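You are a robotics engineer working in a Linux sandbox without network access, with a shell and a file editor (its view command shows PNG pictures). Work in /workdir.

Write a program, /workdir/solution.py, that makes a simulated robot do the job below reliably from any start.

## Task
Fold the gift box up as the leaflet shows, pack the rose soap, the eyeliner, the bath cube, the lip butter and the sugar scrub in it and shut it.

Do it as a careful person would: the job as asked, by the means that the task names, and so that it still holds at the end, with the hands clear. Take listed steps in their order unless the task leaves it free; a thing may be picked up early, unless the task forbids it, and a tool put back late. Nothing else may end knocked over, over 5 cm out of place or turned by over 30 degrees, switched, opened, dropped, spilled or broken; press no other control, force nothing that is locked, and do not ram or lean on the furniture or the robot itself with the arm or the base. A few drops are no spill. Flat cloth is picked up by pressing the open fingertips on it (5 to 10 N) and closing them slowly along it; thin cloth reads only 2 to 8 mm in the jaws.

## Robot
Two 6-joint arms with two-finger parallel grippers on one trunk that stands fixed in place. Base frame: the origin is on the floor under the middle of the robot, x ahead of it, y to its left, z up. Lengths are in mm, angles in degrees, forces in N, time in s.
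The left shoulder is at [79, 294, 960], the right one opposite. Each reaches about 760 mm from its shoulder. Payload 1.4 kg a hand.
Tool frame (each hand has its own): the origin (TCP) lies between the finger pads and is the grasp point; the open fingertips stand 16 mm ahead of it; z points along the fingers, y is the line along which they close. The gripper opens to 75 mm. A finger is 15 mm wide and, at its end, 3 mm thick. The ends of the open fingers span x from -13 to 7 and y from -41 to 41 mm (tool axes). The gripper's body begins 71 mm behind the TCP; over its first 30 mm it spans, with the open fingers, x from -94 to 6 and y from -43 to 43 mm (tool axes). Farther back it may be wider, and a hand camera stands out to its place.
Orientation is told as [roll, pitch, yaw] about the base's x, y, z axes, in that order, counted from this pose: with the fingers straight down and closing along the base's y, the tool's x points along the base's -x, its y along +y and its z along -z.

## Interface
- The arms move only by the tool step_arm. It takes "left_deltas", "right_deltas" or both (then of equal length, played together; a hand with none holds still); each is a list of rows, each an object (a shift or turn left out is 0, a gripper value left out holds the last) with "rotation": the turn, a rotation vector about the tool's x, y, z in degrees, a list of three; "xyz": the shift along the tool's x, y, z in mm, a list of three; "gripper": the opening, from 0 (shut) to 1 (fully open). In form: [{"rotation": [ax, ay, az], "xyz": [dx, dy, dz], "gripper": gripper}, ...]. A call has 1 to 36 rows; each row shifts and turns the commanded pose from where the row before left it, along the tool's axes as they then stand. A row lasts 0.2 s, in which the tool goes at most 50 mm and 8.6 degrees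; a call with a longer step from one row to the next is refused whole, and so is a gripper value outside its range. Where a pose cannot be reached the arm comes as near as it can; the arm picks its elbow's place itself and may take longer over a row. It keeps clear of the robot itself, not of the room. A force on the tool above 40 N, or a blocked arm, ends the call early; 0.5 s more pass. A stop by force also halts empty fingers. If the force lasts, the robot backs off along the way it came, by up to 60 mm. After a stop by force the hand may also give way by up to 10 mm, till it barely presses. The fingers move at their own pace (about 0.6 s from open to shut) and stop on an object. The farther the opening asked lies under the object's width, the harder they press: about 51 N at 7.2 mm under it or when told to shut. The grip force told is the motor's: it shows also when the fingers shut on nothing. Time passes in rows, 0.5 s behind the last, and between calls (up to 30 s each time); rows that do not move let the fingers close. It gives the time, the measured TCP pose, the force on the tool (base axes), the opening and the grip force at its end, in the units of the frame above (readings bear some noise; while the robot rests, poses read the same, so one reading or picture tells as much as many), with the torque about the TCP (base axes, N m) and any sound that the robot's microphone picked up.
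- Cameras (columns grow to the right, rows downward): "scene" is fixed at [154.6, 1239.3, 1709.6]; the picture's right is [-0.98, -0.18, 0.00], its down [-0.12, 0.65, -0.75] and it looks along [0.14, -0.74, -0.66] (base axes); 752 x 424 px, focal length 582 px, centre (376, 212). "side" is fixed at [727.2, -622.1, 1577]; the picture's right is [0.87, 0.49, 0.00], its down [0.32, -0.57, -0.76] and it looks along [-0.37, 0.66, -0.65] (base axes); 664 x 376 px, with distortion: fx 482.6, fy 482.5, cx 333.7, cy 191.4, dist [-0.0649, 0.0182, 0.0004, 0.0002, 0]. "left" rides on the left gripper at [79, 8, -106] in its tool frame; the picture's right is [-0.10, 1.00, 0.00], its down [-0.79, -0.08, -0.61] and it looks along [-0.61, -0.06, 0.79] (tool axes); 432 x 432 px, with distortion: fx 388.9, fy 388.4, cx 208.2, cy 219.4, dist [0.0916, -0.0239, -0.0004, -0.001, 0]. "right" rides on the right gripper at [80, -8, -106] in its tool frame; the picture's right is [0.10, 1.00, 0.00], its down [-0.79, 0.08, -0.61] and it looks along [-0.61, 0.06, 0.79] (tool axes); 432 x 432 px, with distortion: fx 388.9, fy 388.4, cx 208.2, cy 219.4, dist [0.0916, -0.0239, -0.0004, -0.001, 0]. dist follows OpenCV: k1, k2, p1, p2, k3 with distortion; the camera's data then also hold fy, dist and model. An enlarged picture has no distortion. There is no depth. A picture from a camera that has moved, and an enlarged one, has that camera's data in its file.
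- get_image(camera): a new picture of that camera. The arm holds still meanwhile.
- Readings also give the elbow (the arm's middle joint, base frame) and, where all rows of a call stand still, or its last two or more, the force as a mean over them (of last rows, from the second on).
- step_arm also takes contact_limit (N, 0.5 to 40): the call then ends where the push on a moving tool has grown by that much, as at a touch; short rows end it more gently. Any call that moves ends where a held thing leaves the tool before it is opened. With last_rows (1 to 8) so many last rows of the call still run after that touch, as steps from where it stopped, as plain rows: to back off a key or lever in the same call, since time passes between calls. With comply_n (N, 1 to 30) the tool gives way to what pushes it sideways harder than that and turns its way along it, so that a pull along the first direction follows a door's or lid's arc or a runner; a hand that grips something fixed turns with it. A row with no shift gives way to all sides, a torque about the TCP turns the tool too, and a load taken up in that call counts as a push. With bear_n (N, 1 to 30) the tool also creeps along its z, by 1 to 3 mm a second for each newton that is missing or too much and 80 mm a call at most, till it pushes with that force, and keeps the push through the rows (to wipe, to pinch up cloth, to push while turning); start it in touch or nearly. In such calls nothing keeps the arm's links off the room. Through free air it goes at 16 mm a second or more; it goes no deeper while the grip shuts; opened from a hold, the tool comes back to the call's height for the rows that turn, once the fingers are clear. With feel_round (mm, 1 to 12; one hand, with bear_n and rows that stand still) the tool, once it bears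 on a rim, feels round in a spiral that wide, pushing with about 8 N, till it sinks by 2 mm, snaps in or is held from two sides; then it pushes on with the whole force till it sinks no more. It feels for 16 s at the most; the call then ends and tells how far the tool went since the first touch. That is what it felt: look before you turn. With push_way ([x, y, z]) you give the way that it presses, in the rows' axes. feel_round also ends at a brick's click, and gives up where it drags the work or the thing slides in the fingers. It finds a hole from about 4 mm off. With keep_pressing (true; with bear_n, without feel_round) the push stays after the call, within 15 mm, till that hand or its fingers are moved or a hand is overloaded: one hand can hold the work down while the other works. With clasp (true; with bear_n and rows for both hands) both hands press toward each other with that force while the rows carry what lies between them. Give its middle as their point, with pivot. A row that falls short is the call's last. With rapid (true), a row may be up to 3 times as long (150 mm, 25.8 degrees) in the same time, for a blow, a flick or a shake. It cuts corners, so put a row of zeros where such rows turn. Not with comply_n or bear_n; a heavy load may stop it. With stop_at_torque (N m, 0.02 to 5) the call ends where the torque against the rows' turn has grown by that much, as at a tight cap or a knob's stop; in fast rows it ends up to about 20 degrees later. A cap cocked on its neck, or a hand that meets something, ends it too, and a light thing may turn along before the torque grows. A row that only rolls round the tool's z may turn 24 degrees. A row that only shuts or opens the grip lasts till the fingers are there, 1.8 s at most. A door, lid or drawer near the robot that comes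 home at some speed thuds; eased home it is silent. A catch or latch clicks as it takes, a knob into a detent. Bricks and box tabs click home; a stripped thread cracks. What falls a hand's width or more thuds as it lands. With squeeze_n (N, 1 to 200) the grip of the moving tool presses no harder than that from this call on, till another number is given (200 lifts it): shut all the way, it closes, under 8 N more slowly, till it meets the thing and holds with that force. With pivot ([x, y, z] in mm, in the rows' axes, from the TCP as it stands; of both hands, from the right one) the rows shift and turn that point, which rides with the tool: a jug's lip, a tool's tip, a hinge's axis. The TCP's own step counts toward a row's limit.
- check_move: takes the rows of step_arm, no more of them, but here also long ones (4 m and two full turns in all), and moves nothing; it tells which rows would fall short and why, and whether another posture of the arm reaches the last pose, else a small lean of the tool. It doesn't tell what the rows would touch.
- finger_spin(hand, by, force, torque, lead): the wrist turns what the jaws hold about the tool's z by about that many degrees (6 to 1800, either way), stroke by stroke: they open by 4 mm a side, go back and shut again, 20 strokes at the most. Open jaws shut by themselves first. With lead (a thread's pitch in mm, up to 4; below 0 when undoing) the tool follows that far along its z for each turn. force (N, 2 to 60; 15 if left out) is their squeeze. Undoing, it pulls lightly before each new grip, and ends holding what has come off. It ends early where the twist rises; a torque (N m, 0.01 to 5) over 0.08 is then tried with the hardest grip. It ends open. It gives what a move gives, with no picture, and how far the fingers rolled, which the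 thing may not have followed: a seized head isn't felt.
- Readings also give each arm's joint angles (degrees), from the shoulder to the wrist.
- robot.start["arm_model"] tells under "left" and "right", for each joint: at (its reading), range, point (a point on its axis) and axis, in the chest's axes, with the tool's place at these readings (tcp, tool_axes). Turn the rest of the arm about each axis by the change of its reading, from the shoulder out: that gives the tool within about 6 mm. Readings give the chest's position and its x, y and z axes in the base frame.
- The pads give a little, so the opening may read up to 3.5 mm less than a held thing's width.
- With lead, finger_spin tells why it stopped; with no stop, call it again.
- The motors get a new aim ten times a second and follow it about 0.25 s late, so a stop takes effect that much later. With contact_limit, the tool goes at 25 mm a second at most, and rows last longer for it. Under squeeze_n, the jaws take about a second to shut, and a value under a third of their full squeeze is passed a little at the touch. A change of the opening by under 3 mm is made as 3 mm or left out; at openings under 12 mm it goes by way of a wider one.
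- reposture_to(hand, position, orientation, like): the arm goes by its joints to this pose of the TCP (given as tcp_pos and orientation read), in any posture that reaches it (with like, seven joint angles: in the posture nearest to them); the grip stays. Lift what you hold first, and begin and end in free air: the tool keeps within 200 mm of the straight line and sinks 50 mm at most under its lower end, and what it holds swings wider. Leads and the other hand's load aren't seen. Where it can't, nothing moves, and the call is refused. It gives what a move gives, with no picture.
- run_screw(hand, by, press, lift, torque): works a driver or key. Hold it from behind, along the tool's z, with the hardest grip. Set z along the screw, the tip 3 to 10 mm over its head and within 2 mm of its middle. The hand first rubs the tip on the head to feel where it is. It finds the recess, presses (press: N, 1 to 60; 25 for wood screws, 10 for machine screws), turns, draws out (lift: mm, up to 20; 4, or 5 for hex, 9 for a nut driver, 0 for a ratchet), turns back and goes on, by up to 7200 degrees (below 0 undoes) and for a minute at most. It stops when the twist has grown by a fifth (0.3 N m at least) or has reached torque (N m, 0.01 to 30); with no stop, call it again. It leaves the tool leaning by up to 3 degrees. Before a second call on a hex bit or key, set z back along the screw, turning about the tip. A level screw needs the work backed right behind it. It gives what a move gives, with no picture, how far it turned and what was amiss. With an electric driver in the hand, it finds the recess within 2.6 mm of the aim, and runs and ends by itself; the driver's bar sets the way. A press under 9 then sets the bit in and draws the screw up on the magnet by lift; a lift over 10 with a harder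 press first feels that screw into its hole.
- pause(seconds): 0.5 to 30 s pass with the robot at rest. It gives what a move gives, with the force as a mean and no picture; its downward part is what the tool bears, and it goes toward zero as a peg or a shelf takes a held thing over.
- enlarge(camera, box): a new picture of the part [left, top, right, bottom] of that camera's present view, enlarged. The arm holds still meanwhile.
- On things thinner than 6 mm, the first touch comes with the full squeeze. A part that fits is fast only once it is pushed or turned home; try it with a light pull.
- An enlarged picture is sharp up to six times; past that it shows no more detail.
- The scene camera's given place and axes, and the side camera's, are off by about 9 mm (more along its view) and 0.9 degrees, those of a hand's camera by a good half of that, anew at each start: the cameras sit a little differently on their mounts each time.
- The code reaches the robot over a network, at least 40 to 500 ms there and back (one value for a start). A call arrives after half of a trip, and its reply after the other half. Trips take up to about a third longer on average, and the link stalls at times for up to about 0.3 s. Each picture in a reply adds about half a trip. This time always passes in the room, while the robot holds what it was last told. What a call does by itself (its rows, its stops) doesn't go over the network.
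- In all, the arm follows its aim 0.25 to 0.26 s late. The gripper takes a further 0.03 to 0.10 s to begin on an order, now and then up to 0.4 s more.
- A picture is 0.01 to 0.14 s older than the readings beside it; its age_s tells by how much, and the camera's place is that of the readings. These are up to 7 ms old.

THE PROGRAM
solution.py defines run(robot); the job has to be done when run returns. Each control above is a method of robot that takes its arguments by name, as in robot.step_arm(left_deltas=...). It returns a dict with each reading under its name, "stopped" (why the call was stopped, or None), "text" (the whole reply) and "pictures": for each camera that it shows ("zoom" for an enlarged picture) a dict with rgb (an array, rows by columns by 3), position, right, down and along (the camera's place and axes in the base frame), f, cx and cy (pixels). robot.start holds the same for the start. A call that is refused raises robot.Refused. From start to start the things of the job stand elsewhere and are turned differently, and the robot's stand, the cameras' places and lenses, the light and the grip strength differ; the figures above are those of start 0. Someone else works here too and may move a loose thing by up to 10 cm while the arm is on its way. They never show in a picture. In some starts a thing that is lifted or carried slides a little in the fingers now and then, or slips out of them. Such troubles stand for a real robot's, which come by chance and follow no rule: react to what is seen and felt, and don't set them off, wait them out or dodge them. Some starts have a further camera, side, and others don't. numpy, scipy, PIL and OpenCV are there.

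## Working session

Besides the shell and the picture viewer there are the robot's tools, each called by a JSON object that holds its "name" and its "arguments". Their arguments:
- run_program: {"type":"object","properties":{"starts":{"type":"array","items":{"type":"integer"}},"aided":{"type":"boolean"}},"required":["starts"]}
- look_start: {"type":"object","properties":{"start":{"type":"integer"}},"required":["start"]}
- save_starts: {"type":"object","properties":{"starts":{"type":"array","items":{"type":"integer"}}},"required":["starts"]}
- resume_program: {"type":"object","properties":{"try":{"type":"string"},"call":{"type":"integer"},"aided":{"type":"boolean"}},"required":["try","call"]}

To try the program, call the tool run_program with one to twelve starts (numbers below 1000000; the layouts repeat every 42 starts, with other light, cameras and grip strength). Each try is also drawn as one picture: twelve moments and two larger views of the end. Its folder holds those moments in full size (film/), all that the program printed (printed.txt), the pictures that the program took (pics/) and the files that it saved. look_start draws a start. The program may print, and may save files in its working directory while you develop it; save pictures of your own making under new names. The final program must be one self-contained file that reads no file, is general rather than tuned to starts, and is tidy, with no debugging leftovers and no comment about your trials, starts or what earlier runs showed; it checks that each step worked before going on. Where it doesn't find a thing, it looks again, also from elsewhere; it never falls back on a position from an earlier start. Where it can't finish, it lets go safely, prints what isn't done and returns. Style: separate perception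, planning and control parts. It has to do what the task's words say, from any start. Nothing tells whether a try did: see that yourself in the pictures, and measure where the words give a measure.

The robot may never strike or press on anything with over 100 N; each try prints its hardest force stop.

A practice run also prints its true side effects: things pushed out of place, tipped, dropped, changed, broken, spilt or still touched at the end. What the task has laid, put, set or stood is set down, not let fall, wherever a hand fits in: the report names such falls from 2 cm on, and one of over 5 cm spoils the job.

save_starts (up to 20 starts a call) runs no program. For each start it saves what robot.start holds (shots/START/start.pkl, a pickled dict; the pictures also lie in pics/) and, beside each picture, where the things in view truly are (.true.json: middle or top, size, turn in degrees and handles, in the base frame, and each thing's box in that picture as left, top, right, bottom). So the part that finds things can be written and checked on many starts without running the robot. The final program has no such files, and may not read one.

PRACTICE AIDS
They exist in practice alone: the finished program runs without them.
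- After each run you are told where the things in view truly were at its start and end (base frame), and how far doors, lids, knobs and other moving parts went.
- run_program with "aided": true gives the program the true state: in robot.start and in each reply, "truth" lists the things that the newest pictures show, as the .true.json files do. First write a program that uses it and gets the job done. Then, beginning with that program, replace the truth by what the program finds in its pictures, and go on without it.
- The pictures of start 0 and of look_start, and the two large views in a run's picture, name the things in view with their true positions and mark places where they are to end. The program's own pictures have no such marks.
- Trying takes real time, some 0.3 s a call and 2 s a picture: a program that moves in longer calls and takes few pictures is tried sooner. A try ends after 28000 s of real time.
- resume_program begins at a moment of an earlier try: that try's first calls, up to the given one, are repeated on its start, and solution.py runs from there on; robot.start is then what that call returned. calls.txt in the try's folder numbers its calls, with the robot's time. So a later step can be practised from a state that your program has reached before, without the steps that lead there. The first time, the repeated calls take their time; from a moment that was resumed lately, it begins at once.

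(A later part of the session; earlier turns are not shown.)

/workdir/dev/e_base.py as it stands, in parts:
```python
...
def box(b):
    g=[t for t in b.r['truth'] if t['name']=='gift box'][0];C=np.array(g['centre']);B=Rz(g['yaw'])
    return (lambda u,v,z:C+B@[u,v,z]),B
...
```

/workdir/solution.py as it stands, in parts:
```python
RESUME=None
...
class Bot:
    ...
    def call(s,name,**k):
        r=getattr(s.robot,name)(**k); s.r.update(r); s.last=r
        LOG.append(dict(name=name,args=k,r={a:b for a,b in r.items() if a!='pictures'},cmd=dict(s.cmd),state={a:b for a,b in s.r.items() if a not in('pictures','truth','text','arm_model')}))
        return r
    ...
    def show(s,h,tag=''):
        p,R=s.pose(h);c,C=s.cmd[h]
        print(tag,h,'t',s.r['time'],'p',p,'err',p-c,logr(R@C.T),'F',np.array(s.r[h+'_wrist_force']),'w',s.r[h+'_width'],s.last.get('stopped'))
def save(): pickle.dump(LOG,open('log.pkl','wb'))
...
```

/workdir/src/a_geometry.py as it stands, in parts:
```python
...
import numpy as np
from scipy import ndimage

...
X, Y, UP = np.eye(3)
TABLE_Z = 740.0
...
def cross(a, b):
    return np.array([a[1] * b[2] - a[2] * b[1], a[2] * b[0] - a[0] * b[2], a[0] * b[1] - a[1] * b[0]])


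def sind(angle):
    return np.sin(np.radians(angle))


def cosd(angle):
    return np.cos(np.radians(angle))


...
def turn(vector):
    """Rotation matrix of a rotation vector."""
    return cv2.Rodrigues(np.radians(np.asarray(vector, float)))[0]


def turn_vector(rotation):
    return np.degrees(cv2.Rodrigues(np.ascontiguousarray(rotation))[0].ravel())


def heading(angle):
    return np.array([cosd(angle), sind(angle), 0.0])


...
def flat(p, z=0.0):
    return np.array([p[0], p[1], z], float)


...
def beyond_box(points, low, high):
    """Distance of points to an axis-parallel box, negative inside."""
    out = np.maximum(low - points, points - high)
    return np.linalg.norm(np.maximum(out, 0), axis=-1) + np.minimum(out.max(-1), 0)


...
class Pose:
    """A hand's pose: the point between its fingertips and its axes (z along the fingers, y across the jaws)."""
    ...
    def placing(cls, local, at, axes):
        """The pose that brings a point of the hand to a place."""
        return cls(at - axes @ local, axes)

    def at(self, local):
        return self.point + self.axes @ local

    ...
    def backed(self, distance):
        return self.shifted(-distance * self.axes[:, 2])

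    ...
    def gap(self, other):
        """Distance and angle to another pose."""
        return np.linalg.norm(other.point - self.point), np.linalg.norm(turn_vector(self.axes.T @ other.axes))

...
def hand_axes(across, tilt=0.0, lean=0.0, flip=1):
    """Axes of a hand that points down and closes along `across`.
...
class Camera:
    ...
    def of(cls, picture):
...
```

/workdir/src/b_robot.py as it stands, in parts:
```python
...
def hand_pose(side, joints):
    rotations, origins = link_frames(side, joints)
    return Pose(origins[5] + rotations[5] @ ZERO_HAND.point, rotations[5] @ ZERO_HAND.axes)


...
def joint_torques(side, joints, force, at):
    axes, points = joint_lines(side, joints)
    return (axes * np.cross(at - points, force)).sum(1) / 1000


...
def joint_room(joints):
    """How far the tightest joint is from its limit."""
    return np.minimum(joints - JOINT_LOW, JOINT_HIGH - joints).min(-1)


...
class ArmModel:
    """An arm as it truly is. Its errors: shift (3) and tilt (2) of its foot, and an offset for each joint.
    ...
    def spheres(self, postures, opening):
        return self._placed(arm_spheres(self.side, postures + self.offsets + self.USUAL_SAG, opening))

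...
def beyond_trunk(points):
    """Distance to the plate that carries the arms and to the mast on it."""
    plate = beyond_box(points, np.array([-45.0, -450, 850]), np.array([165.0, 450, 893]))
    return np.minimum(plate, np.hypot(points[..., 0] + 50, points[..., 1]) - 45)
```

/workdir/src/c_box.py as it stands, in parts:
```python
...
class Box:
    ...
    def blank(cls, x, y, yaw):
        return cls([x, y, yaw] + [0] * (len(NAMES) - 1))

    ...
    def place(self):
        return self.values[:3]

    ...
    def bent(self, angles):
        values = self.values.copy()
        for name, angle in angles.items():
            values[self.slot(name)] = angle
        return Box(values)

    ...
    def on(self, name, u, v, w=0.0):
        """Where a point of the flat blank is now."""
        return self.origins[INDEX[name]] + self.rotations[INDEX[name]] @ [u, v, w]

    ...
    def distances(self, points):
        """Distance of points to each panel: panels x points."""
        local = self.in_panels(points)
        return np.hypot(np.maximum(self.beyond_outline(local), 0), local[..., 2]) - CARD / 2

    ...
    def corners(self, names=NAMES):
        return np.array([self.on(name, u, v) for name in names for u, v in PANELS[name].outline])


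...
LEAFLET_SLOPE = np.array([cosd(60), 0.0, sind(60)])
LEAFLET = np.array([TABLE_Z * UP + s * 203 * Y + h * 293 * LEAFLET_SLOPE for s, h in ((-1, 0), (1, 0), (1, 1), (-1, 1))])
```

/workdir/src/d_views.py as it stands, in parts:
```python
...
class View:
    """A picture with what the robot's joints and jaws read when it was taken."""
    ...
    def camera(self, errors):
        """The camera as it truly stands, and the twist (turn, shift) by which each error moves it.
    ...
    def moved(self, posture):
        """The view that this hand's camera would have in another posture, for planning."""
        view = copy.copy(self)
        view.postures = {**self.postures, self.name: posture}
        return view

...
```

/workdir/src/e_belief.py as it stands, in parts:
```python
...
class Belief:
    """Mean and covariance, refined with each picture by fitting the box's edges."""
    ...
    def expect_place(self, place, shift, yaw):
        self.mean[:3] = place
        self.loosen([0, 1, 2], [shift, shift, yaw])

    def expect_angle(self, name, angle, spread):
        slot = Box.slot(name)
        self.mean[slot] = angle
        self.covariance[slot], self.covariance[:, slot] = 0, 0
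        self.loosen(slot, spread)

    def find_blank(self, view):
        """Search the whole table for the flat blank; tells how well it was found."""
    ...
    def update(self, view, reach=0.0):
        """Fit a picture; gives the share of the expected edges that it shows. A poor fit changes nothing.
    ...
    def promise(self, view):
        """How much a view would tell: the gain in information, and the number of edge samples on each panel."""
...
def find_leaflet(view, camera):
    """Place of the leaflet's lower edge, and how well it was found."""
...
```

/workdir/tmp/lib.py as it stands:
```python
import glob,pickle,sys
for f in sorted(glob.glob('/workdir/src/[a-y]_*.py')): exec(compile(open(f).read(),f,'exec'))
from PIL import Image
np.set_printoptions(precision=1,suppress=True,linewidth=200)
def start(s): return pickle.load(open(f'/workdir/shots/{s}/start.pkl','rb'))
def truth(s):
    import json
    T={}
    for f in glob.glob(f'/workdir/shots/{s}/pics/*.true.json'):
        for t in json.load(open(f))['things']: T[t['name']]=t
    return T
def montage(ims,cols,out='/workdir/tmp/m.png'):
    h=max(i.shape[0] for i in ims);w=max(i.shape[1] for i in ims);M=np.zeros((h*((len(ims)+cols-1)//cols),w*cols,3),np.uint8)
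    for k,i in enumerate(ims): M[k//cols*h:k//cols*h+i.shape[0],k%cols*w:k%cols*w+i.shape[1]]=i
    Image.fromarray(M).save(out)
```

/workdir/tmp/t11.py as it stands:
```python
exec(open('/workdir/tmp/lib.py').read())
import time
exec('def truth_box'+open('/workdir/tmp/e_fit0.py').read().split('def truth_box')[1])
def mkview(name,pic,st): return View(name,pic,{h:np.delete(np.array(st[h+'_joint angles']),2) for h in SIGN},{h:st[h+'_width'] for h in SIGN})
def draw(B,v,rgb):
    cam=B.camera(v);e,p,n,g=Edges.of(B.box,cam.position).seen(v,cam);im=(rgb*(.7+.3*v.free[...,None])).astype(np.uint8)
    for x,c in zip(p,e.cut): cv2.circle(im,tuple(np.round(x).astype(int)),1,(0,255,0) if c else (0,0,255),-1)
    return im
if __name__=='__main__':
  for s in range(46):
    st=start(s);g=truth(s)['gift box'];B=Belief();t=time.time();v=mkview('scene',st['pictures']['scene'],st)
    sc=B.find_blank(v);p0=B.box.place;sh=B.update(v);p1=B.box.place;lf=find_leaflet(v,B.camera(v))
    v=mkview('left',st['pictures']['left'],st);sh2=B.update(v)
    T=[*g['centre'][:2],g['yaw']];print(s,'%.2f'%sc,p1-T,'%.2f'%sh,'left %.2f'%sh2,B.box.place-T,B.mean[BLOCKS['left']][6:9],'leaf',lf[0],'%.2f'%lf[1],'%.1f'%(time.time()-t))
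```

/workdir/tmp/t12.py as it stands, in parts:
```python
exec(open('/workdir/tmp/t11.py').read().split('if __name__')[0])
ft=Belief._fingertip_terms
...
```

```bash
cd /workdir
cat >> src/c_box.py <<'E'


def beyond_leaflet(points, place):
    """Distance to the wedge that the leaflet's stand fills."""
    local = (points - flat(place, TABLE_Z)) @ turn(UP * place[2])
    depth, width, _ = LEAFLET[2]
    return np.max([local @ cross(LEAFLET_SLOPE, Y), local[..., 0] - depth - 15, np.abs(local[..., 1]) - width], 0)


@dataclass(eq=False)
class Gift:
    """A gift: its size and hue, and once it is found its place (x, y, yaw) and the level that it lies on."""
    name: str
    size: tuple
    round: bool
    hue: float
    place: np.ndarray = None
    level: float = TABLE_Z

    def distance(self, points):
        local = (points - flat(self.place, self.level)) @ turn(UP * self.place[2])
        if self.round:
            local = np.stack([np.hypot(local[..., 0], local[..., 1]), 0 * local[..., 0], local[..., 2]], -1)
        high = np.multiply(self.size, [0.5, 0.5, 1])
        return beyond_box(local, high * [-1, -1, 0], high)


def all_gifts():
    return [Gift("rose soap", (60, 40, 20), False, 350), Gift("eyeliner", (75, 20, 18), False, None),
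            Gift("bath cube", (40, 36, 20), False, 150), Gift("lip butter", (38, 38, 19), True, 50),
            Gift("sugar scrub", (42, 42, 20), True, 215)]
E
cat > src/g_paths.py <<'E'


# ======================================================================================
# Planning: free space
# ======================================================================================

NO_FORCE = np.zeros(3)
JOINT_COST = np.array([1.0, 1.0, 0.9, 0.6, 0.5, 0.3])
PARKED = np.array([-65.0, -5.0, 100.0, 70.0, 90.0, 0.0])


@dataclass(frozen=True, eq=False)
class Step:
    """A point on a hand's way: its true pose, its opening, and the force that a point of it presses with."""
    pose: Pose
    opening: float
    force: np.ndarray = field(default_factory=NO_FORCE.copy)
    contact: np.ndarray = field(default_factory=NO_FORCE.copy)

    def shifted(self, shift):
        return replace(self, pose=self.pose.shifted(shift))

    def pressing(self, force):
        return replace(self, force=force)

    def toward(self, other, share):
        return Step(self.pose.toward(other.pose, share), *[(1 - share) * getattr(self, name) + share * getattr(other, name)
                                                           for name in ("opening", "force", "contact")])

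    def line(self, other, count):
        return [self.toward(other, (i + 1) / count) for i in range(count)]


@dataclass(frozen=True, eq=False)
class World:
    """What the arms have to keep clear of."""
    box: Box
    leaflet: np.ndarray
    gifts: list
    models: dict
    postures: dict
    openings: dict
    doubts: dict

    def with_arm(self, side, posture, opening):
        return replace(self, postures={**self.postures, side: posture}, openings={**self.openings, side: opening})

    def without(self, gift):
        return replace(self, gifts=[other for other in self.gifts if other is not gift])

    def clearance(self, side, postures, opening, working=False, load=0.0):
        """The least room around an arm in each posture, beyond the margins.

        The fingers of a working hand may touch box and table; `load` is how far a held thing stands out of them.
        """
        postures = np.atleast_2d(postures)
        centres = self.models[side].spheres(postures, opening)
        radii = RADII + load * FINGERS + self.doubts[side]
        near = np.where(FINGERS, -np.inf, 2) if working else 10
        panels = np.full(centres.shape[:2], 100.0)
        low = centres[..., 2] - radii < self.box.corners()[:, 2].max() + 60
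        panels[low] = self.box.distances(centres[low]).min(0)
        room = [np.minimum(panels, centres[..., 2] - TABLE_Z) - near, beyond_leaflet(centres, self.leaflet) - 20,
                np.where(UPPER_ARM, np.inf, beyond_trunk(centres) - 5)]
        room += [gift.distance(centres) - (3 if working else 10) for gift in self.gifts]
        other = self.models[OTHER[side]].spheres(self.postures[OTHER[side]], self.openings[OTHER[side]])
        room.append((spatial.distance.cdist(centres.reshape(-1, 3), other) - RADII).min(1).reshape(low.shape) - 28)
        own = np.linalg.norm(centres[:, HAND, None] - centres[:, None, UPPER_ARM], axis=-1) - RADII[HAND, None] - RADII[UPPER_ARM]
        return np.min([(np.min(room, 0) - radii).min(1), own.min((1, 2)) - 15, 2 * (joint_room(postures) - 3)], 0)

    def room(self, side, steps, working=True):
        """The least room on a hand's way; negative if it can't be gone."""
        postures = np.array([self.models[side].posture(step.pose) for step in steps])
        reach = 2 * (joint_room(postures).min() - 3)
        return reach if reach < 0 else self.clearance(side, postures, [step.opening for step in steps], working).min()

    def route(self, side, goal, opening, load=0.0):
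        """Postures that lead an arm to a goal through free space, or None."""
        start, random = self.postures[side], np.random.default_rng(0)
        ends = np.array([start, goal])
        tight = np.minimum(self.clearance(side, ends, opening, load=load) - 1, 0)

        def free_part(a, b):
            way = np.linspace(a, b, int(np.abs((b - a) * JOINT_COST).max() / 2) + 2)[1:]
            allowed = np.minimum((tight + 0.5 * np.abs((way[:, None] - ends) * JOINT_COST).max(-1)).min(1), 0)
            blocked = np.flatnonzero(self.clearance(side, way, opening, load=load) < allowed)
            return (way[max(blocked[0] - 2, 0)] if blocked[0] > 1 else None, False) if len(blocked) else (b, True)

        def extend(tree, target):
            branch = min(tree, key=lambda path: np.linalg.norm((path[-1] - target) * JOINT_COST))
            end, whole = free_part(branch[-1], target)
            if end is not None:
                tree.append(branch + [end])
            return end is not None, whole

        trees = [[start]], [[goal]]
        path = [start, goal] if free_part(start, goal)[1] else None
        for attempt in range(400):
            if path:
                break
            grown, met = trees[attempt % 2], trees[1 - attempt % 2]
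            target = grown[0][0] + random.normal([0, -12, -6, 8, 0, 0], 6 + attempt / 6)
            if extend(grown, np.clip(target, JOINT_LOW + 4, JOINT_HIGH - 4))[0] and extend(met, grown[-1][-1])[1]:
                path = trees[0][-1] + trees[1][-1][-2::-1]
        while path and (skips := [i for i in range(1, len(path) - 1) if free_part(path[i - 1], path[i + 1])[1]]):
            del path[skips[0]]
        return path and path[1:]


def lookouts(world, side, targets, count=60):
    """Free postures from which a hand's camera sees one of some points."""
    random, postures = np.random.default_rng(1), []
    for _ in range(12 * count):
        axes = turn([*random.uniform(-45, 45, 2), 0]) @ hand_axes(heading(random.uniform(0, 360)))
        sight = axes @ LENS_ALONG[side]
        eye = targets[random.integers(len(targets))] - sight * random.uniform(190, 330)
        posture = world.models[side].posture(Pose.placing(LENS[side], eye, axes))
        if sight[2] < -0.55 and joint_room(posture) > 8:
            postures.append(posture)
    postures = np.reshape(postures, (-1, 6))
    return postures[world.clearance(side, postures, JAWS) > 5][:count] if len(postures) else postures
E
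sed -i 's/^from scipy import ndimage/from scipy import ndimage, spatial/' src/a_geometry.py
cat > src/k_hands.py <<'E'


# ======================================================================================
# Control: arms and cameras
# ======================================================================================

class Trouble(Exception):
    """A step could not be done."""


class Hands:
    """Drives the arms to true poses, and takes pictures."""

    def __init__(self, robot, belief):
        self.robot, self.belief, self.reading = robot, belief, dict(robot.start)
        self.aims = {side: self.posture(side) for side in SIGN}
        self.trims = {side: np.zeros(6) for side in SIGN}
        self.jaws = {side: self.width(side) for side in SIGN}
        self.samples = {name: self._view(name, picture) for name, picture in robot.start["pictures"].items()}

    def posture(self, side):
        return np.delete(np.array(self.reading[side + "_joint angles"], float), 2)

    def width(self, side):
        return self.reading[side + "_width"]

    def strain(self, side):
        """The torques with which the joints press on something."""
        return (self.aims[side] - self.trims[side] - self.posture(side)) / MOTOR_GIVE

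    def pose(self, side):
        return self.belief.model(side).pose(self.posture(side) - GEAR_GIVE * self.strain(side))

    def step(self, side):
        return Step(self.pose(side), self.jaws[side])

    def picture(self, name, box=None):
        reply = self._call("enlarge", camera=name, box=box) if box else self._call("get_image", camera=name)
        return self._view(name, reply["pictures"]["zoom" if box else name])

    def travel(self, side, path, opening):
        """Go through free air by way of some postures."""
        self.trims[side] = np.zeros(6)
        last = path[-1] + ((path[-2] if len(path) > 1 else self.aims[side]) - path[-1]) * 0.03
        if not self._play({side: [(posture, opening) for posture in path[:-1] + [last, path[-1]]]}):
            raise Trouble(f"the {side} arm was stopped on its way")

    def follow(self, ways, **options):
        """Take one hand or both through steps, each in a row or more; tells whether they went all the way."""
        return self._play({side: [(self._aim(side, step), step.opening) for step in steps]
                           for side, steps in ways.items()}, **options)

    def move(self, side, step, pace=30.0, **options):
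        """Go straight to a step, by `pace` mm a row."""
        start = self.step(side)
        shift, angle = start.pose.gap(step.pose)
        return self.follow({side: start.line(step, int(max(shift / pace, angle / 7)) + 1)}, **options)

    def settle(self, side, step, tolerance=1.0):
        """Work off what the joints' friction leaves between a free hand and its goal."""
        model = self.belief.model(side)
        goal = model.posture(step.pose, exact=True)
        for _ in range(4):
            shift, angle = model.pose(self.posture(side)).gap(step.pose)
            if shift < tolerance and angle < 0.6 * tolerance:
                break
            self.trims[side] = np.clip(self.trims[side] + goal - self.posture(side), -2.5, 2.5)
            self.follow({side: [step]})

    def _aim(self, side, step):
        posture = self.belief.model(side).posture(step.pose, exact=True)
        torques = joint_torques(side, posture, step.force, hand_pose(side, posture).at(step.contact))
        return posture + (MOTOR_GIVE + GEAR_GIVE) * torques + self.trims[side]

    def _play(self, ways, **options):
        rows = {side: [] for side in ways}
        aims, jaws = dict(self.aims), dict(self.jaws)
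        for goals in zip(*ways.values()):
            goals = dict(zip(ways, goals))
            for count in itertools.count(1):
                parts = {side: self._rows(side, aims[side], goal[0], count) for side, goal in goals.items()}
                if all(np.linalg.norm(row["xyz"]) < 48 and np.linalg.norm(row["rotation"]) < 8.4
                       for part in parts.values() for row in part):
                    break
            for side, (aim, opening) in goals.items():
                if abs(opening - jaws[side]) >= 3 or (opening != jaws[side] and opening in (0, JAWS)):
                    parts[side][0]["gripper"], jaws[side] = float(np.clip(opening / JAWS, 0, 1)), opening
                rows[side] += parts[side]
                aims[side] = aim
        for first in range(0, len(next(iter(rows.values()))), 36):
            reply = self._call("step_arm", **{side + "_deltas": rows[side][first:first + 36] for side in rows}, **options)
            if reply["stopped"] or "out of reach" in reply["text"]:
                for side in ways:
                    self.aims[side], self.trims[side], self.jaws[side] = self.posture(side), np.zeros(6), self.width(side)
                return False
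        self.aims, self.jaws = aims, jaws
        return True

    @staticmethod
    def _rows(side, start, goal, count):
        poses = [hand_pose(side, posture).backed(TIP_AHEAD) for posture in np.linspace(start, goal, count + 1)]
        return [{"xyz": ((b.point - a.point) @ a.axes).tolist(), "rotation": turn_vector(a.axes.T @ b.axes).tolist()}
                for a, b in zip(poses, poses[1:])]

    def _call(self, tool, **arguments):
        reply = getattr(self.robot, tool)(**arguments)
        self.reading.update(reply)
        return reply

    def _view(self, name, picture):
        return View(name, picture, {side: self.posture(side) for side in SIGN}, {side: self.width(side) for side in SIGN})
E
cat tmp/e_fit0.py | sed -n '/def truth_box/,$p'
```

```text
def truth_box(T):
    m={'left side':(-107.9,0),'right side':(107.9,0)}
    A,B=[],[]
    for t in T:
        n=t['name'].replace('gift box ','').replace(' wall','').replace('wall ','').replace('lid wing','wing').replace('lid flap','tuck')
        if 'pivot' in t and n in PANELS and n not in('left wing','right wing') and 'ear' not in n: A.append(PANELS[n].hinge);B.append(t['pivot'][:2])
        if t['name']=='gift box': A.append((0,0));B.append(t['centre'][:2]);y0=t['yaw']
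    A,B=np.array(A,float),np.array(B,float);a,b=A-A.mean(0),B-B.mean(0)
    yaw=np.degrees(np.arctan2((a[:,0]*b[:,1]-a[:,1]*b[:,0]).sum(),(a*b).sum())) if len(A)>2 else y0
    yaw=np.clip(yaw,y0-.5,y0+.5)
    c=B.mean(0)-turn(UP*yaw)[:2,:2]@A.mean(0)
    return Box.blank(*c,yaw)
```

```bash
cd /workdir && cat > src/h_folds.py <<'E'


# ======================================================================================
# Planning: folding
# ======================================================================================
# A crease keeps about two thirds of what it is bent beyond 15 degrees, so each flap is bent well past upright.

HOLD = 23.0
HOVER = 72.0


def rest_angle(peak):
    return max(0.65 * (peak - 15), 0.0)


@dataclass(frozen=True)
class Flap:
    """A flap that one hand can fold: the panel it hangs on, its creases, and spots on its crease and edge."""
    parent: str
    creases: tuple
    hinge: tuple
    edge: tuple
    spots: tuple
    peak: float

    def section(self, box, spot=0.0):
        """Point on the crease, outward direction, length and angle of the flap at a spot along it."""
        outward = flat(PANELS[self.creases[0]].outward)
        along = spot * np.abs(cross(outward, UP))[:2]
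        hinge, edge = box.on(self.parent, *(self.hinge + along)), box.on(self.creases[-1], *(self.edge + along))
        outward, chord = box.axes @ outward, edge - hinge
        return hinge + UP * CARD / 2, outward, np.linalg.norm(chord), np.degrees(np.arctan2(chord[2], chord @ outward))


FLAPS = {"inner": Flap("front", ("top", "inner"), (0, -139.5), (0, -197.4), (0, -12, 12), 150),
         "tuck": Flap("lid", ("tuck",), (0, 302.4), (0, 347.3), (0, -20, 20), 168)}
for _name, _sign in (("right", 1), ("left", -1)):
    FLAPS[_name + " side"] = Flap("base", (_name + " side",), (81.5 * _sign, 0), (134.6 * _sign, 0), (0, -35, 35), 138)
    FLAPS[_name + " wing"] = Flap("lid", (_name + " wing",), (76.8 * _sign, 237), (122.2 * _sign, 237), (0, -25, 25), 160)


class Stroke:
    """One hand folds a flap: the inner finger holds the card down, the outer one carries the flap's edge up and over.

    The hand tilts about the inner fingertip while the jaws close.
    """

    def __init__(self, side, section, peak, top, lean, flip):
        self.side, self.top, self.lean, self.flip = side, top, lean, flip
        self.hinge, self.outward, self.length, self.angle = section
        self.inside = min(JAWS - 8 - self.length * cosd(self.angle), self.length + 4, 52)
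        self.first = -5.0 if self.angle < 12 else 0.0
        self.peak = peak if self.inside * sind(top) > 18 else min(peak, 92 + top)

    def at(self, tilt, width, force=NO_FORCE, squeeze=0.0):
        contact = np.array([7 * np.sign(self.lean), -self.flip * (width / 2 + 2.5), 0])
        anchor = self.hinge - self.outward * (self.inside + 2.5)
        pose = Pose.placing(contact, anchor, hand_axes(self.outward, tilt, self.lean, self.flip))
        return Step(pose, max(width - squeeze, 0), force, contact)

    @property
    def hover(self):
        return self.at(self.first, JAWS).shifted(UP * HOVER)

    def width(self, tilt, angle):
        """The jaws' width at which the outer finger holds the flap at an angle."""
        if angle - tilt <= 90:
            return self.inside * cosd(tilt) + self.length * cosd(angle - tilt) + 1.5 * sind(angle - tilt)
        return (self.inside * sind(angle) + 1.5) / sind(angle - tilt)

    def carried(self, tilt):
        """The flap's angle while its edge sticks to the outer pad."""
        height = self.length * sind(self.angle - self.first) + self.inside * (sind(tilt) - sind(self.first))
        return tilt + np.degrees(np.arcsin(min(height / self.length, 0.8)))

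    def bends(self):
        """Tilt of the hand and angle of the flap along the stroke."""
        tilts = np.linspace(self.first, self.top, int((self.top - self.first) / 6) + 2)
        way = [(tilt, max(self.carried(tilt), self.angle)) for tilt in tilts if self.carried(tilt) < self.peak]
        if way[-1][1] - way[-1][0] > 20:
            radius = 0.72 * self.length
            for angle in np.linspace(way[-1][1], self.peak, int((self.peak - way[-1][1]) / 7) + 2)[1:]:
                tilt = np.degrees(np.arctan2(radius * sind(angle), self.inside + radius * cosd(angle)))
                way.append((min(self.top, tilt) if angle > 130 else self.top, angle))
        return way

    def steps(self):
        return [self.at(tilt, self.width(tilt, angle), -HOLD * UP - 5 * self.outward * (angle > 100), 5.0)
                for tilt, angle in self.bends()]

    def key_steps(self):
        return [self.hover, self.at(self.first, JAWS), self.at(self.top, JAWS), self.at(self.top, self.width(self.top, self.peak))]


def effort(world, side, step):
    """How far an arm has to turn its joints to get to a step."""
    return np.abs((world.models[side].posture(step.pose) - world.postures[side]) * JOINT_COST).max()


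def plan_stroke(world, flap, sides=("left",)):
    """The stroke that bends a flap farthest, or None."""
    best, best_score = None, -np.inf
    for side, spot, lean, flip in itertools.product(sides, flap.spots, (0, 15, -15, 30), (1, -1)):
        section = flap.section(world.box, spot)
        for top in range(60 if section[3] < 25 else 50, 20, -5):
            stroke = Stroke(side, section, flap.peak, top, lean, flip)
            score = top - 0.4 * abs(lean) - 0.05 * abs(spot) - 0.04 * effort(world, side, stroke.hover)
            if score + 3 <= best_score:
                break
            room = world.room(side, stroke.key_steps())
            if room > 0 and score + 0.3 * min(room, 10) > best_score:
                best, best_score = stroke, score + 0.3 * min(room, 10)
    return best
E
cat > tmp/t19.py <<'E'
exec(open('/workdir/tmp/t11.py').read().split('if __name__')[0])
import os
if not os.path.exists('/workdir/tmp/layouts.pkl'):
    Ls={}
    for s in range(42):
        st=start(s);B=Belief();v=mkview('scene',st['pictures']['scene'],st);B.find_blank(v);B.update(v);T=truth(s);g=T['gift box']
        lf=find_leaflet(v,B.camera(v))[0];lf[:2]+=np.array(g['centre'][:2])-B.box.place[:2]
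        Ls[s]=dict(box=[*g['centre'][:2],g['yaw']],leaflet=lf,gifts={x.name:[*T[x.name]['centre'][:2],T[x.name]['yaw']] for x in all_gifts()})
    pickle.dump(Ls,open('/workdir/tmp/layouts.pkl','wb'))
Ls=pickle.load(open('/workdir/tmp/layouts.pkl','rb'))
def mkworld(s,**k):
    L=Ls[s];G=all_gifts()
    for g in G: g.place=np.array(L['gifts'][g.name],float)
    return World(Box.blank(*L['box']).bent(k),L['leaflet'],G,{h:ArmModel(h,np.zeros(17)) for h in SIGN},{h:PARKED for h in SIGN},{h:75. for h in SIGN},{h:0 for h in SIGN})
if __name__=='__main__':
  for s in range(42):
    w=mkworld(s);out=[];t=time.time()
    for n in ('left side','right side','inner','left wing','right wing','tuck'):
        f=FLAPS[n];r=[]
        for a in (0,72):
            ww=replace(w,box=w.box.bent({c:a/len(f.creases) for c in f.creases}));p=plan_stroke(ww,f)
            r.append('%d/%d'%(p.top,p.lean) if p else '--')
        w=ww;out.append('%-12s'%' '.join(r))
    print(s,np.array(Ls[s]['box']),*out,'%.1f'%(time.time()-t))
E
python3 tmp/t19.py
```

```text
0 [437. 259. -14.] 40/0 35/0    60/0 50/0    50/0 50/0    30/15 35/30  -- 50/15     60/15 50/15  0.4
1 [514. 307.  -5.] 25/0 25/-15  -- 50/0      50/0 50/0    -- --        -- --        55/30 50/30  0.6
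2 [458. 144.  -8.] 30/0 25/0    -- 50/0      50/15 50/0   30/0 25/0    -- 50/0      60/0 50/0    0.4
3 [347.  72.   8.] 55/15 50/15  60/0 50/0    50/15 50/0   -- 50/0      45/0 40/0    50/0 45/0    0.6
4 [408. 129.  10.] 55/30 40/15  60/0 50/0    50/15 50/0   45/0 40/0    55/0 50/0    60/15 50/0   0.3
5 [422.  99. -12.] 35/0 30/0    -- 50/0      50/15 50/0   35/0 30/0    -- 50/0      55/0 50/0    0.6
6 [420.  95.  24.] 60/30 50/15  60/0 50/0    -- 50/0      55/15 50/0   55/0 50/0    50/15 45/0   0.4
7 [452. 157.  -6.] 35/0 30/0    -- 50/0      50/15 50/0   30/0 25/0    60/-15 50/0  60/0 50/0    0.4
8 [399. 260.  41.] 60/15 45/0   60/0 50/0    55/0 50/0    -- --        40/0 30/0    -- --        1.0
9 [464.  82.   0.] 35/-15 30/-15 -- 50/0      50/30 50/15  30/0 30/0    60/0 50/0    60/15 50/0   0.4
10 [463. 307.   4.] 35/0 30/0    -- 50/0      55/0 50/0    35/-15 30/-15 55/-15 50/0  60/15 50/0   0.4
11 [319. 124.  -5.] -- 50/0      50/0 45/0    55/0 50/0    55/0 50/0    60/-15 45/0  60/15 50/0   0.4
12 [389. 325. -13.] 50/0 45/0    60/0 50/0    50/0 50/0    40/15 45/30  60/15 50/0   60/15 50/0   0.3
13 [414. 364.  -8.] 45/0 40/0    60/0 50/0    50/0 50/0    30/15 40/30  -- 50/15     55/30 50/15  0.4
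14 [480. 154. -18.] 25/0 25/0    -- 50/0      55/0 50/0    30/-15 25/-15 -- 50/-15    55/30 50/15  0.5
15 [384. 291.  13.] 50/0 45/0    60/0 50/0    55/0 50/0    45/0 40/0    60/0 50/0    60/0 50/0    0.2
16 [459. 121.   1.] 40/-15 30/0  60/-15 50/0  50/30 50/15  35/0 30/0    60/0 50/0    60/15 50/0   0.4
17 [407.  90. -27.] 35/0 30/0    -- 50/0      55/0 50/0    35/-15 30/-15 55/-15 50/0  60/15 50/0   0.4
18 [385. 137.   7.] 55/-15 50/-15 60/0 50/0    55/0 50/0    50/0 45/0    50/0 45/0    60/15 50/0   0.3
19 [458.  26.  -5.] 35/-15 30/-15 -- 50/0      -- 50/30     30/0 25/0    -- 50/0      60/15 50/0   0.5
20 [373.  31.   2.] 55/30 50/30  60/0 50/0    50/30 50/15  50/0 45/0    55/0 50/0    60/15 50/15  0.3
21 [308. 177.   5.] -- 50/0      60/-15 50/0  55/0 50/0    -- --        50/-15 50/-15 50/15 50/15  0.9
22 [345. 311. -27.] 55/0 50/0    60/0 50/0    30/0 45/0    45/15 40/15  60/15 50/0   55/30 50/0   0.5
23 [553. 228.  22.] 30/-15 25/-15 -- 50/-15    -- 50/30     30/0 25/0    -- 50/0      60/15 50/0   0.5
24 [404. 108. -19.] 35/0 30/0    60/0 50/0    55/0 50/0    35/0 30/0    -- 50/0      60/0 50/0    0.4
25 [401. 240.   8.] 45/0 40/0    60/0 50/0    55/0 50/0    45/0 40/0    60/0 50/0    60/0 50/0    0.2
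26 [455. 260.  23.] 45/-15 40/-15 60/0 50/0    50/15 50/0   40/0 35/0    60/0 50/0    60/15 50/0   0.3
27 [413. 115.  31.] 60/15 50/15  60/0 50/0    -- 50/0      -- 50/0      60/-15 50/0  -- 35/0      0.7
28 [392. 109.  -7.] 45/-15 35/0  60/0 50/0    55/0 50/0    40/0 35/0    60/0 50/0    55/0 50/0    0.2
29 [366. 305. -12.] 50/0 45/0    60/0 50/0    50/0 50/0    45/15 50/30  60/15 50/0   60/0 50/0    0.2
30 [417.  99.  17.] 60/30 50/30  60/0 50/0    50/30 50/15  50/0 45/0    55/0 50/0    60/15 45/0   0.3
31 [456. 225.   4.] 35/0 30/0    60/0 50/0    55/0 50/0    35/0 30/0    60/0 50/0    60/0 50/0    0.4
32 [411. 189. -25.] 40/0 35/0    60/0 50/0    50/0 50/0    35/15 35/30  60/-15 50/15 60/15 50/0   0.3
33 [427. 309.  -5.] 40/0 35/0    60/0 50/0    50/0 50/0    35/15 35/30  60/-15 50/15 60/15 50/0   0.3
34 [482. 201.   6.] 30/0 30/0    -- 50/0      50/15 50/0   30/0 25/0    60/-15 50/0  55/0 50/0    0.4
35 [351. 242.   7.] 55/0 50/0    60/0 50/0    55/0 50/0    45/0 45/0    60/-15 50/0  60/0 50/0    0.3
36 [465. 211.   2.] 35/0 30/0    -- 50/0      50/15 50/0   30/0 30/0    60/-15 50/0  60/0 50/0    0.4
37 [493. 233. -19.] 30/0 25/0    -- 50/0      50/0 50/0    -- --        -- --        -- 50/30     0.6
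38 [498. 166.  -8.] 25/0 25/-15  -- 50/0      50/15 50/15  25/0 25/-15  -- 50/-15    60/15 50/15  0.5
39 [409. 241.  42.] 60/15 50/15  60/0 50/0    55/0 50/0    -- --        40/0 35/15   -- --        1.0
40 [461.  93.  16.] 50/30 45/30  60/-15 50/0  -- 50/30     45/0 40/0    60/0 50/0    60/15 45/0   0.3
41 [411. 112.  10.] 55/30 45/30  60/0 50/0    50/15 50/0   45/0 40/0    55/0 50/0    60/15 50/0   0.3
```

```bash
cd /workdir && cat > src/m_job.py <<'E'


# ======================================================================================
# Control: the job
# ======================================================================================

class Worker:
    """Keeps the picture of the table up to date, and brings the hands to where they work."""

    def __init__(self, robot):
        self.belief = Belief()
        self.hands = Hands(robot, self.belief)
        self.gifts, self.leaflet, self.calibrated = all_gifts(), None, set()

    @property
    def box(self):
        return self.belief.box

    @property
    def world(self):
        return World(self.box, self.leaflet, [gift for gift in self.gifts if gift.place is not None],
                     {side: self.belief.model(side) for side in SIGN}, {side: self.hands.posture(side) for side in SIGN},
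                     dict(self.hands.jaws), {side: 0 if side in self.calibrated else 20 for side in SIGN})

    def travel(self, side, posture, opening):
        path = self.world.route(side, posture, max(opening, self.hands.jaws[side]))
        if path is None:
            raise Trouble(f"the {side} arm finds no free way")
        self.hands.travel(side, path, opening)

    def go(self, side, step):
        self.travel(side, self.belief.model(side).posture(step.pose, exact=True), step.opening)

    def park(self, side):
        self.travel(side, PARKED, self.hands.jaws[side])

    def look(self, name, reach=0.0):
        return self.belief.update(self.hands.picture(name), reach)

    def calibrate(self, side, count=5):
        """Look at the box from the postures that tell most about the arm's errors."""
        for _ in range(count):
            postures = lookouts(self.world, side, self.box.corners())
            gains = [self.belief.promise(self.hands.samples[side].moved(posture))[0]
                     - 0.02 * np.abs((posture - self.hands.posture(side)) * JOINT_COST).max() for posture in postures]
            self.travel(side, postures[np.argmax(gains)], JAWS)
            self.look(side)
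        self.calibrated.add(side)


class Folder(Worker):
    """Folds the box."""

    def press(self, side, step, force=HOLD):
        """Come down on a spot, touch it and only then press."""
        hands = self.hands
        hands.move(side, step.shifted(9 * UP))
        hands.settle(side, step.shifted(9 * UP))
        return hands.follow({side: step.shifted(9 * UP).line(step.shifted(-2 * UP), 3)
                             + step.shifted(-2 * UP).line(step.pressing(-force * UP), 2)})

    def stroke(self, stroke):
        side, hands, steps = stroke.side, self.hands, stroke.steps()
        start = stroke.at(stroke.first, JAWS)
        self.press(side, start)
        hands.follow({side: start.pressing(-HOLD * UP).line(steps[0], 3) + steps[:1] * 2}, squeeze_n=13)
        hands.follow({side: steps[1:] + steps[-1:] * 2})
        tilt = stroke.bends()[-1][0]
        opened = stroke.at(tilt, JAWS)
        hands.follow({side: steps[-1].line(opened.pressing(-8 * UP), 4) + [opened]
                      + opened.line(stroke.at(tilt / 2, JAWS).shifted(UP * HOVER / 2), 4) + [stroke.hover]}, squeeze_n=200)
E
mkdir -p dev2 && cat > dev2/harness.py <<'E'


# ---------------- dev harness ----------------
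import pickle, time, traceback
np.set_printoptions(precision=1, suppress=True, linewidth=200)
DEV = dict(calls=0, views=[], marks={}, log=[], truth={})
def tname(n): return n.replace('gift box ','').replace(' wall','').replace('wall ','').replace('lid wing','wing').replace('lid flap','tuck')
def short(n): return ''.join(w[0] for w in n.split()) if ' ' in n else n[:3]
_call0 = Hands._call
def _call(self, tool, **a):
    r = _call0(self, tool, **a); DEV['calls'] += 1
    for t in r.get('truth') or []: DEV['truth'][tname(t['name'])] = dict(t, call=DEV['calls'])
    DEV['log'].append(dict(call=DEV['calls'], tool=tool, r={k: v for k, v in self.reading.items() if k not in ('pictures', 'arm_model')}))
    if r.get('stopped') or 'out of reach' in r.get('text', ''): print('  STOP', DEV['calls'], str(r['stopped'])[:90], [x[:150] for x in r['text'].split('\n') if 'reach' in x])
    snd = [x for x in r.get('text', '').split('\n') if any(w in x.lower() for w in ('sound', 'click', 'thud', 'heard'))]
    if snd: print('  SOUND', DEV['calls'], snd)
    return r
Hands._call = _call
def tangles(): return {n: t['now'] for n, t in DEV['truth'].items() if 'now' in t}
def tplace():
    g = DEV['truth'].get('gift box'); return np.array([*g['centre'][:2], g['yaw']]) if g else np.zeros(3)
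def tstr():
    g = DEV['truth'].get('gift box')
    if not g: return ''
    return '%d,%d,%d%s ' % (*tplace(), ' T%d' % g['tilt'] if g['tilt'] else '') + ' '.join('%s=%.0f%s' % (short(n), a, '' if DEV['truth'][n]['call'] == DEV['calls'] else '?') for n, a in sorted(tangles().items()) if abs(a) > 1.5 and (DEV['truth'][n]['call'] == DEV['calls'] or VERBOSE > 1))
def show(job, side, tag=''):
    h = job.hands; p = job.box.local(h.pose(side).point)
    print(' ', tag, '#%d t%.0f' % (DEV['calls'], h.reading['time']), side[0], p, 'F', np.round(h.reading[side + '_wrist_force']).astype(int), 'w%.1f/%.0f g%.0f' % (h.width(side), h.jaws[side], h.reading[side + '_grip_force']), '|', tstr())
VERBOSE = 1
_view0 = Hands._view
def _view(self, name, picture):
    v = _view0(self, name, picture); v.call = DEV['calls']; v.meta = {k: x for k, x in picture.items() if k != 'rgb'}; v.jpg = cv2.imencode('.png', picture['rgb'])[1]
    return v
Hands._view = _view
_update0 = Belief.update
def _update(self, view, *a, **k):
    rec = dict(call=view.call, name=view.name, meta=view.meta, png=view.jpg, postures=view.postures, openings=view.openings, mean=self.mean.copy(), cov=self.covariance.copy(), args=(a, k), truth=copy.deepcopy(DEV['truth']))
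    DEV['views'].append(rec); s = _update0(self, view, *a, **k); rec['after'] = self.mean.copy(); rec['share'] = s
    if VERBOSE > 0:
        T = tangles(); d = ' '.join('%s%+.0f' % (short(n), self.box[n] - T[n]) for n in T if n in INDEX and DEV['truth'][n]['call'] == DEV['calls'] and abs(self.box[n] - T[n]) > 4)
        print('  look #%d %s %.2f' % (view.call, view.name, s), self.box.place - tplace(), d)
    return s
Belief.update = _update
def mark(job, tag):
    h = job.hands
    DEV['marks'][DEV['calls']] = pickle.dumps(dict(tag=tag, mean=job.belief.mean, cov=job.belief.covariance, aims=h.aims, trims=h.trims, jaws=h.jaws, truth=DEV['truth'],
        reading={k: v for k, v in h.reading.items() if k not in ('pictures', 'arm_model', 'truth')}, start=DEV['start'],
        gifts=[dict(vars(g)) for g in job.gifts], job={k: v for k, v in vars(job).items() if k not in ('belief', 'hands', 'gifts')}))
    print('MARK', tag, DEV['calls'], 't%.0f' % h.reading['time'], tstr())
class _Start:
    def __init__(s, robot, start): s.robot, s.start, s.Refused = robot, start, robot.Refused
    def __getattr__(s, k): return getattr(s.robot, k)
def begin(robot, cls):
    if RESUME is None:
        st = robot.start
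        DEV['start'] = {**{k: v for k, v in st.items() if k not in ('pictures', 'arm_model', 'truth')}, 'pictures': {n: {**p, 'rgb': p['rgb'].shape} for n, p in st['pictures'].items()}}
        for t in st.get('truth') or []: DEV['truth'][tname(t['name'])] = dict(t, call=0)
        return cls(robot)
    R = pickle.loads(RESUME[1]); DEV['calls'] = RESUME[0]; DEV['start'] = R['start']; DEV['truth'] = R['truth']
    job = cls(_Start(robot, {**R['start'], 'pictures': {n: {**p, 'rgb': np.zeros(p['rgb'], np.uint8)} for n, p in R['start']['pictures'].items()}}))
    h = job.hands; h.reading.update(R['reading']); h.reading.update(robot.start); h.aims, h.trims, h.jaws = R['aims'], R['trims'], R['jaws']
    job.belief.mean, job.belief.covariance = R['mean'], R['cov']; vars(job).update(R['job'])
    for g, d in zip(job.gifts, R['gifts']): vars(g).update(d)
    return job
def true_gifts(job):
    for g in job.gifts:
        t = DEV['truth'].get(g.name)
        if t: g.place = np.array([*t['centre'][:2], t['yaw']]) + np.r_[(job.box.place - tplace())[:2], 0]; g.level = t['foot_top_z'][0]
def true_angles(job, spread=2):
    for n, a in tangles().items():
        if n in INDEX and abs(job.box[n] - a) > 1.5 and DEV['truth'][n]['call'] == DEV['calls']: job.belief.expect_angle(n, a, spread)
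def dump():
    pickle.dump({k: DEV[k] for k in ('views', 'marks', 'log')}, open('dev.pkl', 'wb'))
def wrap_run(body, cls):
    def run(robot):
        try: body(begin(robot, cls))
        except Exception: print(traceback.format_exc()[-900:])
        finally: dump()
    return run
E
cat > dev2/mk.py <<'E'
import sys,pickle,glob
src=''.join(open(f).read() for f in sorted(glob.glob('/workdir/src/*.py')))
if len(sys.argv)>1:
    res=None
    if len(sys.argv)>2:
        d=glob.glob(f'/workdir/runs/{sys.argv[2]}*');assert len(d)==1,d
        M=pickle.load(open(d[0]+'/dev.pkl','rb'))['marks'];n=int(sys.argv[3]);res=(n,M[n])
    src+=open('/workdir/dev2/harness.py').read()+'RESUME=%r\n'%(res,)+open('/workdir/dev2/'+sys.argv[1]).read()
open('/workdir/solution.py','w').write(src);compile(src,'s','exec')
E
cat > dev2/x1.py <<'E'
def setup(job):
    v = job.hands.samples['scene']; job.belief.find_blank(v); job.belief.update(v)
    job.leaflet = find_leaflet(v, job.belief.camera(v))[0]; true_gifts(job)
    job.calibrate('left'); true_gifts(job); mark(job, 'calibrated')
def fold(job, name, goal, tries=5):
    flap = FLAPS[name]; h = job.hands
    for i in range(tries):
        if flap.section(job.box)[3] >= goal: break
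        st = plan_stroke(job.world, flap); job.go(st.side, st.hover); job.look(st.side)
        st = plan_stroke(job.world, flap)
        print('stroke', name, 'ang %.0f in %.0f top %d lean %d flip %d' % (st.angle, st.inside, st.top, st.lean, st.flip), 'to %.0f' % st.bends()[-1][1], 'w0 %.1f' % st.width(*st.bends()[0]), 'w1 %.1f' % st.width(*st.bends()[-1]))
        f0 = Hands.follow
        def f(self, ways, **k):
            r = f0(self, ways, **k)
            if len(ways[st.side]) > 3: show(job, st.side)
            return r
        Hands.follow = f
        job.stroke(st); Hands.follow = f0
        job.belief.expect_place(job.box.place, 5, 2); true_angles(job); job.look(st.side)
    mark(job, name)
def body(job):
    if RESUME is None: setup(job)
    for name, goal in (('left side', 76), ('right side', 76)): fold(job, name, goal)
run = wrap_run(body, Folder)
E
python3 dev2/mk.py x1.py && cat > tmp/fake.py <<'E'
# dry run with a perfect fake robot (no pictures of use)
import sys,runpy,pickle,numpy as np,os,json,glob
os.chdir('/workdir/tmp')
G=runpy.run_path('/workdir/solution.py');G=G['Hands'].__init__.__globals__
s=int(sys.argv[1]);st=pickle.load(open(f'/workdir/shots/{s}/start.pkl','rb'))
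T={}
for f in glob.glob(f'/workdir/shots/{s}/pics/*.true.json'):
    for t in json.load(open(f))['things']: T[t['name']]=t
st['truth']=list(T.values())
class R:
    Refused=RuntimeError
    def __init__(s):
        s.start=st;s.r={k:v for k,v in st.items() if k not in('pictures','truth')};s.r['stopped']=None;s.r['text']=''
        if G.get('RESUME'): s.r.update(pickle.loads(G['RESUME'][1])['reading']);s.start=dict(s.r)
        s.p={h:G['hand_pose'](h,np.delete(np.array(s.r[h+'_joint angles']),2)).backed(16) for h in('left','right')}
    def step_arm(s,**k):
        for h in s.p:
            rows=k.get(h+'_deltas',[]);assert len(rows)<=36
            for r in rows:
                p=s.p[h];s.p[h]=G['Pose'](p.at(np.array(r['xyz'])),p.axes@G['turn'](r['rotation']))
                if 'gripper' in r: s.r[h+'_width']=75*r['gripper']
                q=G['solve_joints'](h,s.p[h].backed(-16));s.r[h+'_joint angles']=list(np.insert(q,2,0))
                if G['joint_room'](q)<0: print('LIMIT',q)
        s.r['time']+=.2*max(len(k.get(h+'_deltas',[])) for h in s.p)+.7;return dict(s.r)
    def get_image(s,camera): return dict(s.r,pictures={camera:st['pictures'][camera]})
    def enlarge(s,camera,box): return dict(s.r,pictures={'zoom':st['pictures'][camera]})
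    def pause(s,seconds): return dict(s.r)
G['Worker'].look=lambda *a,**k:0.9
G['run'](R())
E
time python3 tmp/fake.py 18 | head -30
```

```text
  look #0 scene 1.00 [-1.6 -5.1 -0.1] 
MARK calibrated 5 t7 385,137,7 
stroke left side ang -0 in 14 top 55 lean 30 flip -1 to 74 w0 66.9 w1 58.7
   #8 t12 l [-146.5   27.9  -13.9] F [ 0  0 -1] w75.0/75 g0 | 385,137,7 
   #9 t14 l [-140.8   27.7  -13.7] F [ 0  0 -1] w61.9/62 g0 | 385,137,7 
   #10 t17 l [-49.8  13.2 -21.4] F [ 0  0 -1] w55.0/55 g0 | 385,137,7 
   #11 t21 l [-105.3   -6.    74.9] F [ 0  0 -1] w75.0/75 g0 | 385,137,7 
stroke left side ang -0 in 14 top 55 lean 30 flip -1 to 74 w0 66.9 w1 58.7
   #14 t25 l [-146.5   27.9  -13.9] F [ 0  0 -1] w75.0/75 g0 | 385,137,7 
   #15 t26 l [-140.8   27.7  -13.7] F [ 0  0 -1] w61.9/62 g0 | 385,137,7 
   #16 t30 l [-49.8  13.2 -21.4] F [ 0  0 -1] w55.0/55 g0 | 385,137,7 
   #17 t33 l [-105.3   -6.    74.9] F [ 0  0 -1] w75.0/75 g0 | 385,137,7 
stroke left side ang -0 in 14 top 55 lean 30 flip -1 to 74 w0 66.9 w1 58.7
   #20 t37 l [-146.5   27.9  -13.9] F [ 0  0 -1] w75.0/75 g0 | 385,137,7 
   #21 t39 l [-140.8   27.7  -13.7] F [ 0  0 -1] w61.9/62 g0 | 385,137,7 
   #22 t42 l [-49.8  13.2 -21.4] F [ 0  0 -1] w55.0/55 g0 | 385,137,7 
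   #23 t46 l [-105.3   -6.    74.9] F [ 0  0 -1] w75.0/75 g0 | 385,137,7 
stroke left side ang -0 in 14 top 55 lean 30 flip -1 to 74 w0 66.9 w1 58.7
   #26 t50 l [-146.5   27.9  -13.9] F [ 0  0 -1] w75.0/75 g0 | 385,137,7 
   #27 t52 l [-140.8   27.7  -13.7] F [ 0  0 -1] w61.9/62 g0 | 385,137,7 
   #28 t55 l [-49.8  13.2 -21.4] F [ 0  0 -1] w55.0/55 g0 | 385,137,7 
   #29 t58 l [-105.3   -6.    74.9] F [ 0  0 -1] w75.0/75 g0 | 385,137,7 
stroke left side ang -0 in 14 top 55 lean 30 flip -1 to 74 w0 66.9 w1 58.7
   #32 t63 l [-146.5   27.9  -13.9] F [ 0  0 -1] w75.0/75 g0 | 385,137,7 
   #33 t64 l [-140.8   27.7  -13.7] F [ 0  0 -1] w61.9/62 g0 | 385,137,7 
   #34 t68 l [-49.8  13.2 -21.4] F [ 0  0 -1] w55.0/55 g0 | 385,137,7 
   #35 t71 l [-105.3   -6.    74.9] F [ 0  0 -1] w75.0/75 g0 | 385,137,7 
MARK left side 35 t71 385,137,7 
stroke right side ang 0 in 14 top 60 lean 0 flip -1 to 80 w0 66.9 w1 57.5
   #38 t79 l [113.1  27.  -24. ] F [ 0  0 -1] w75.0/75 g0 | 385,137,7 
real	0m4.708s
user	0m4.896s
sys	0m0.225s
```

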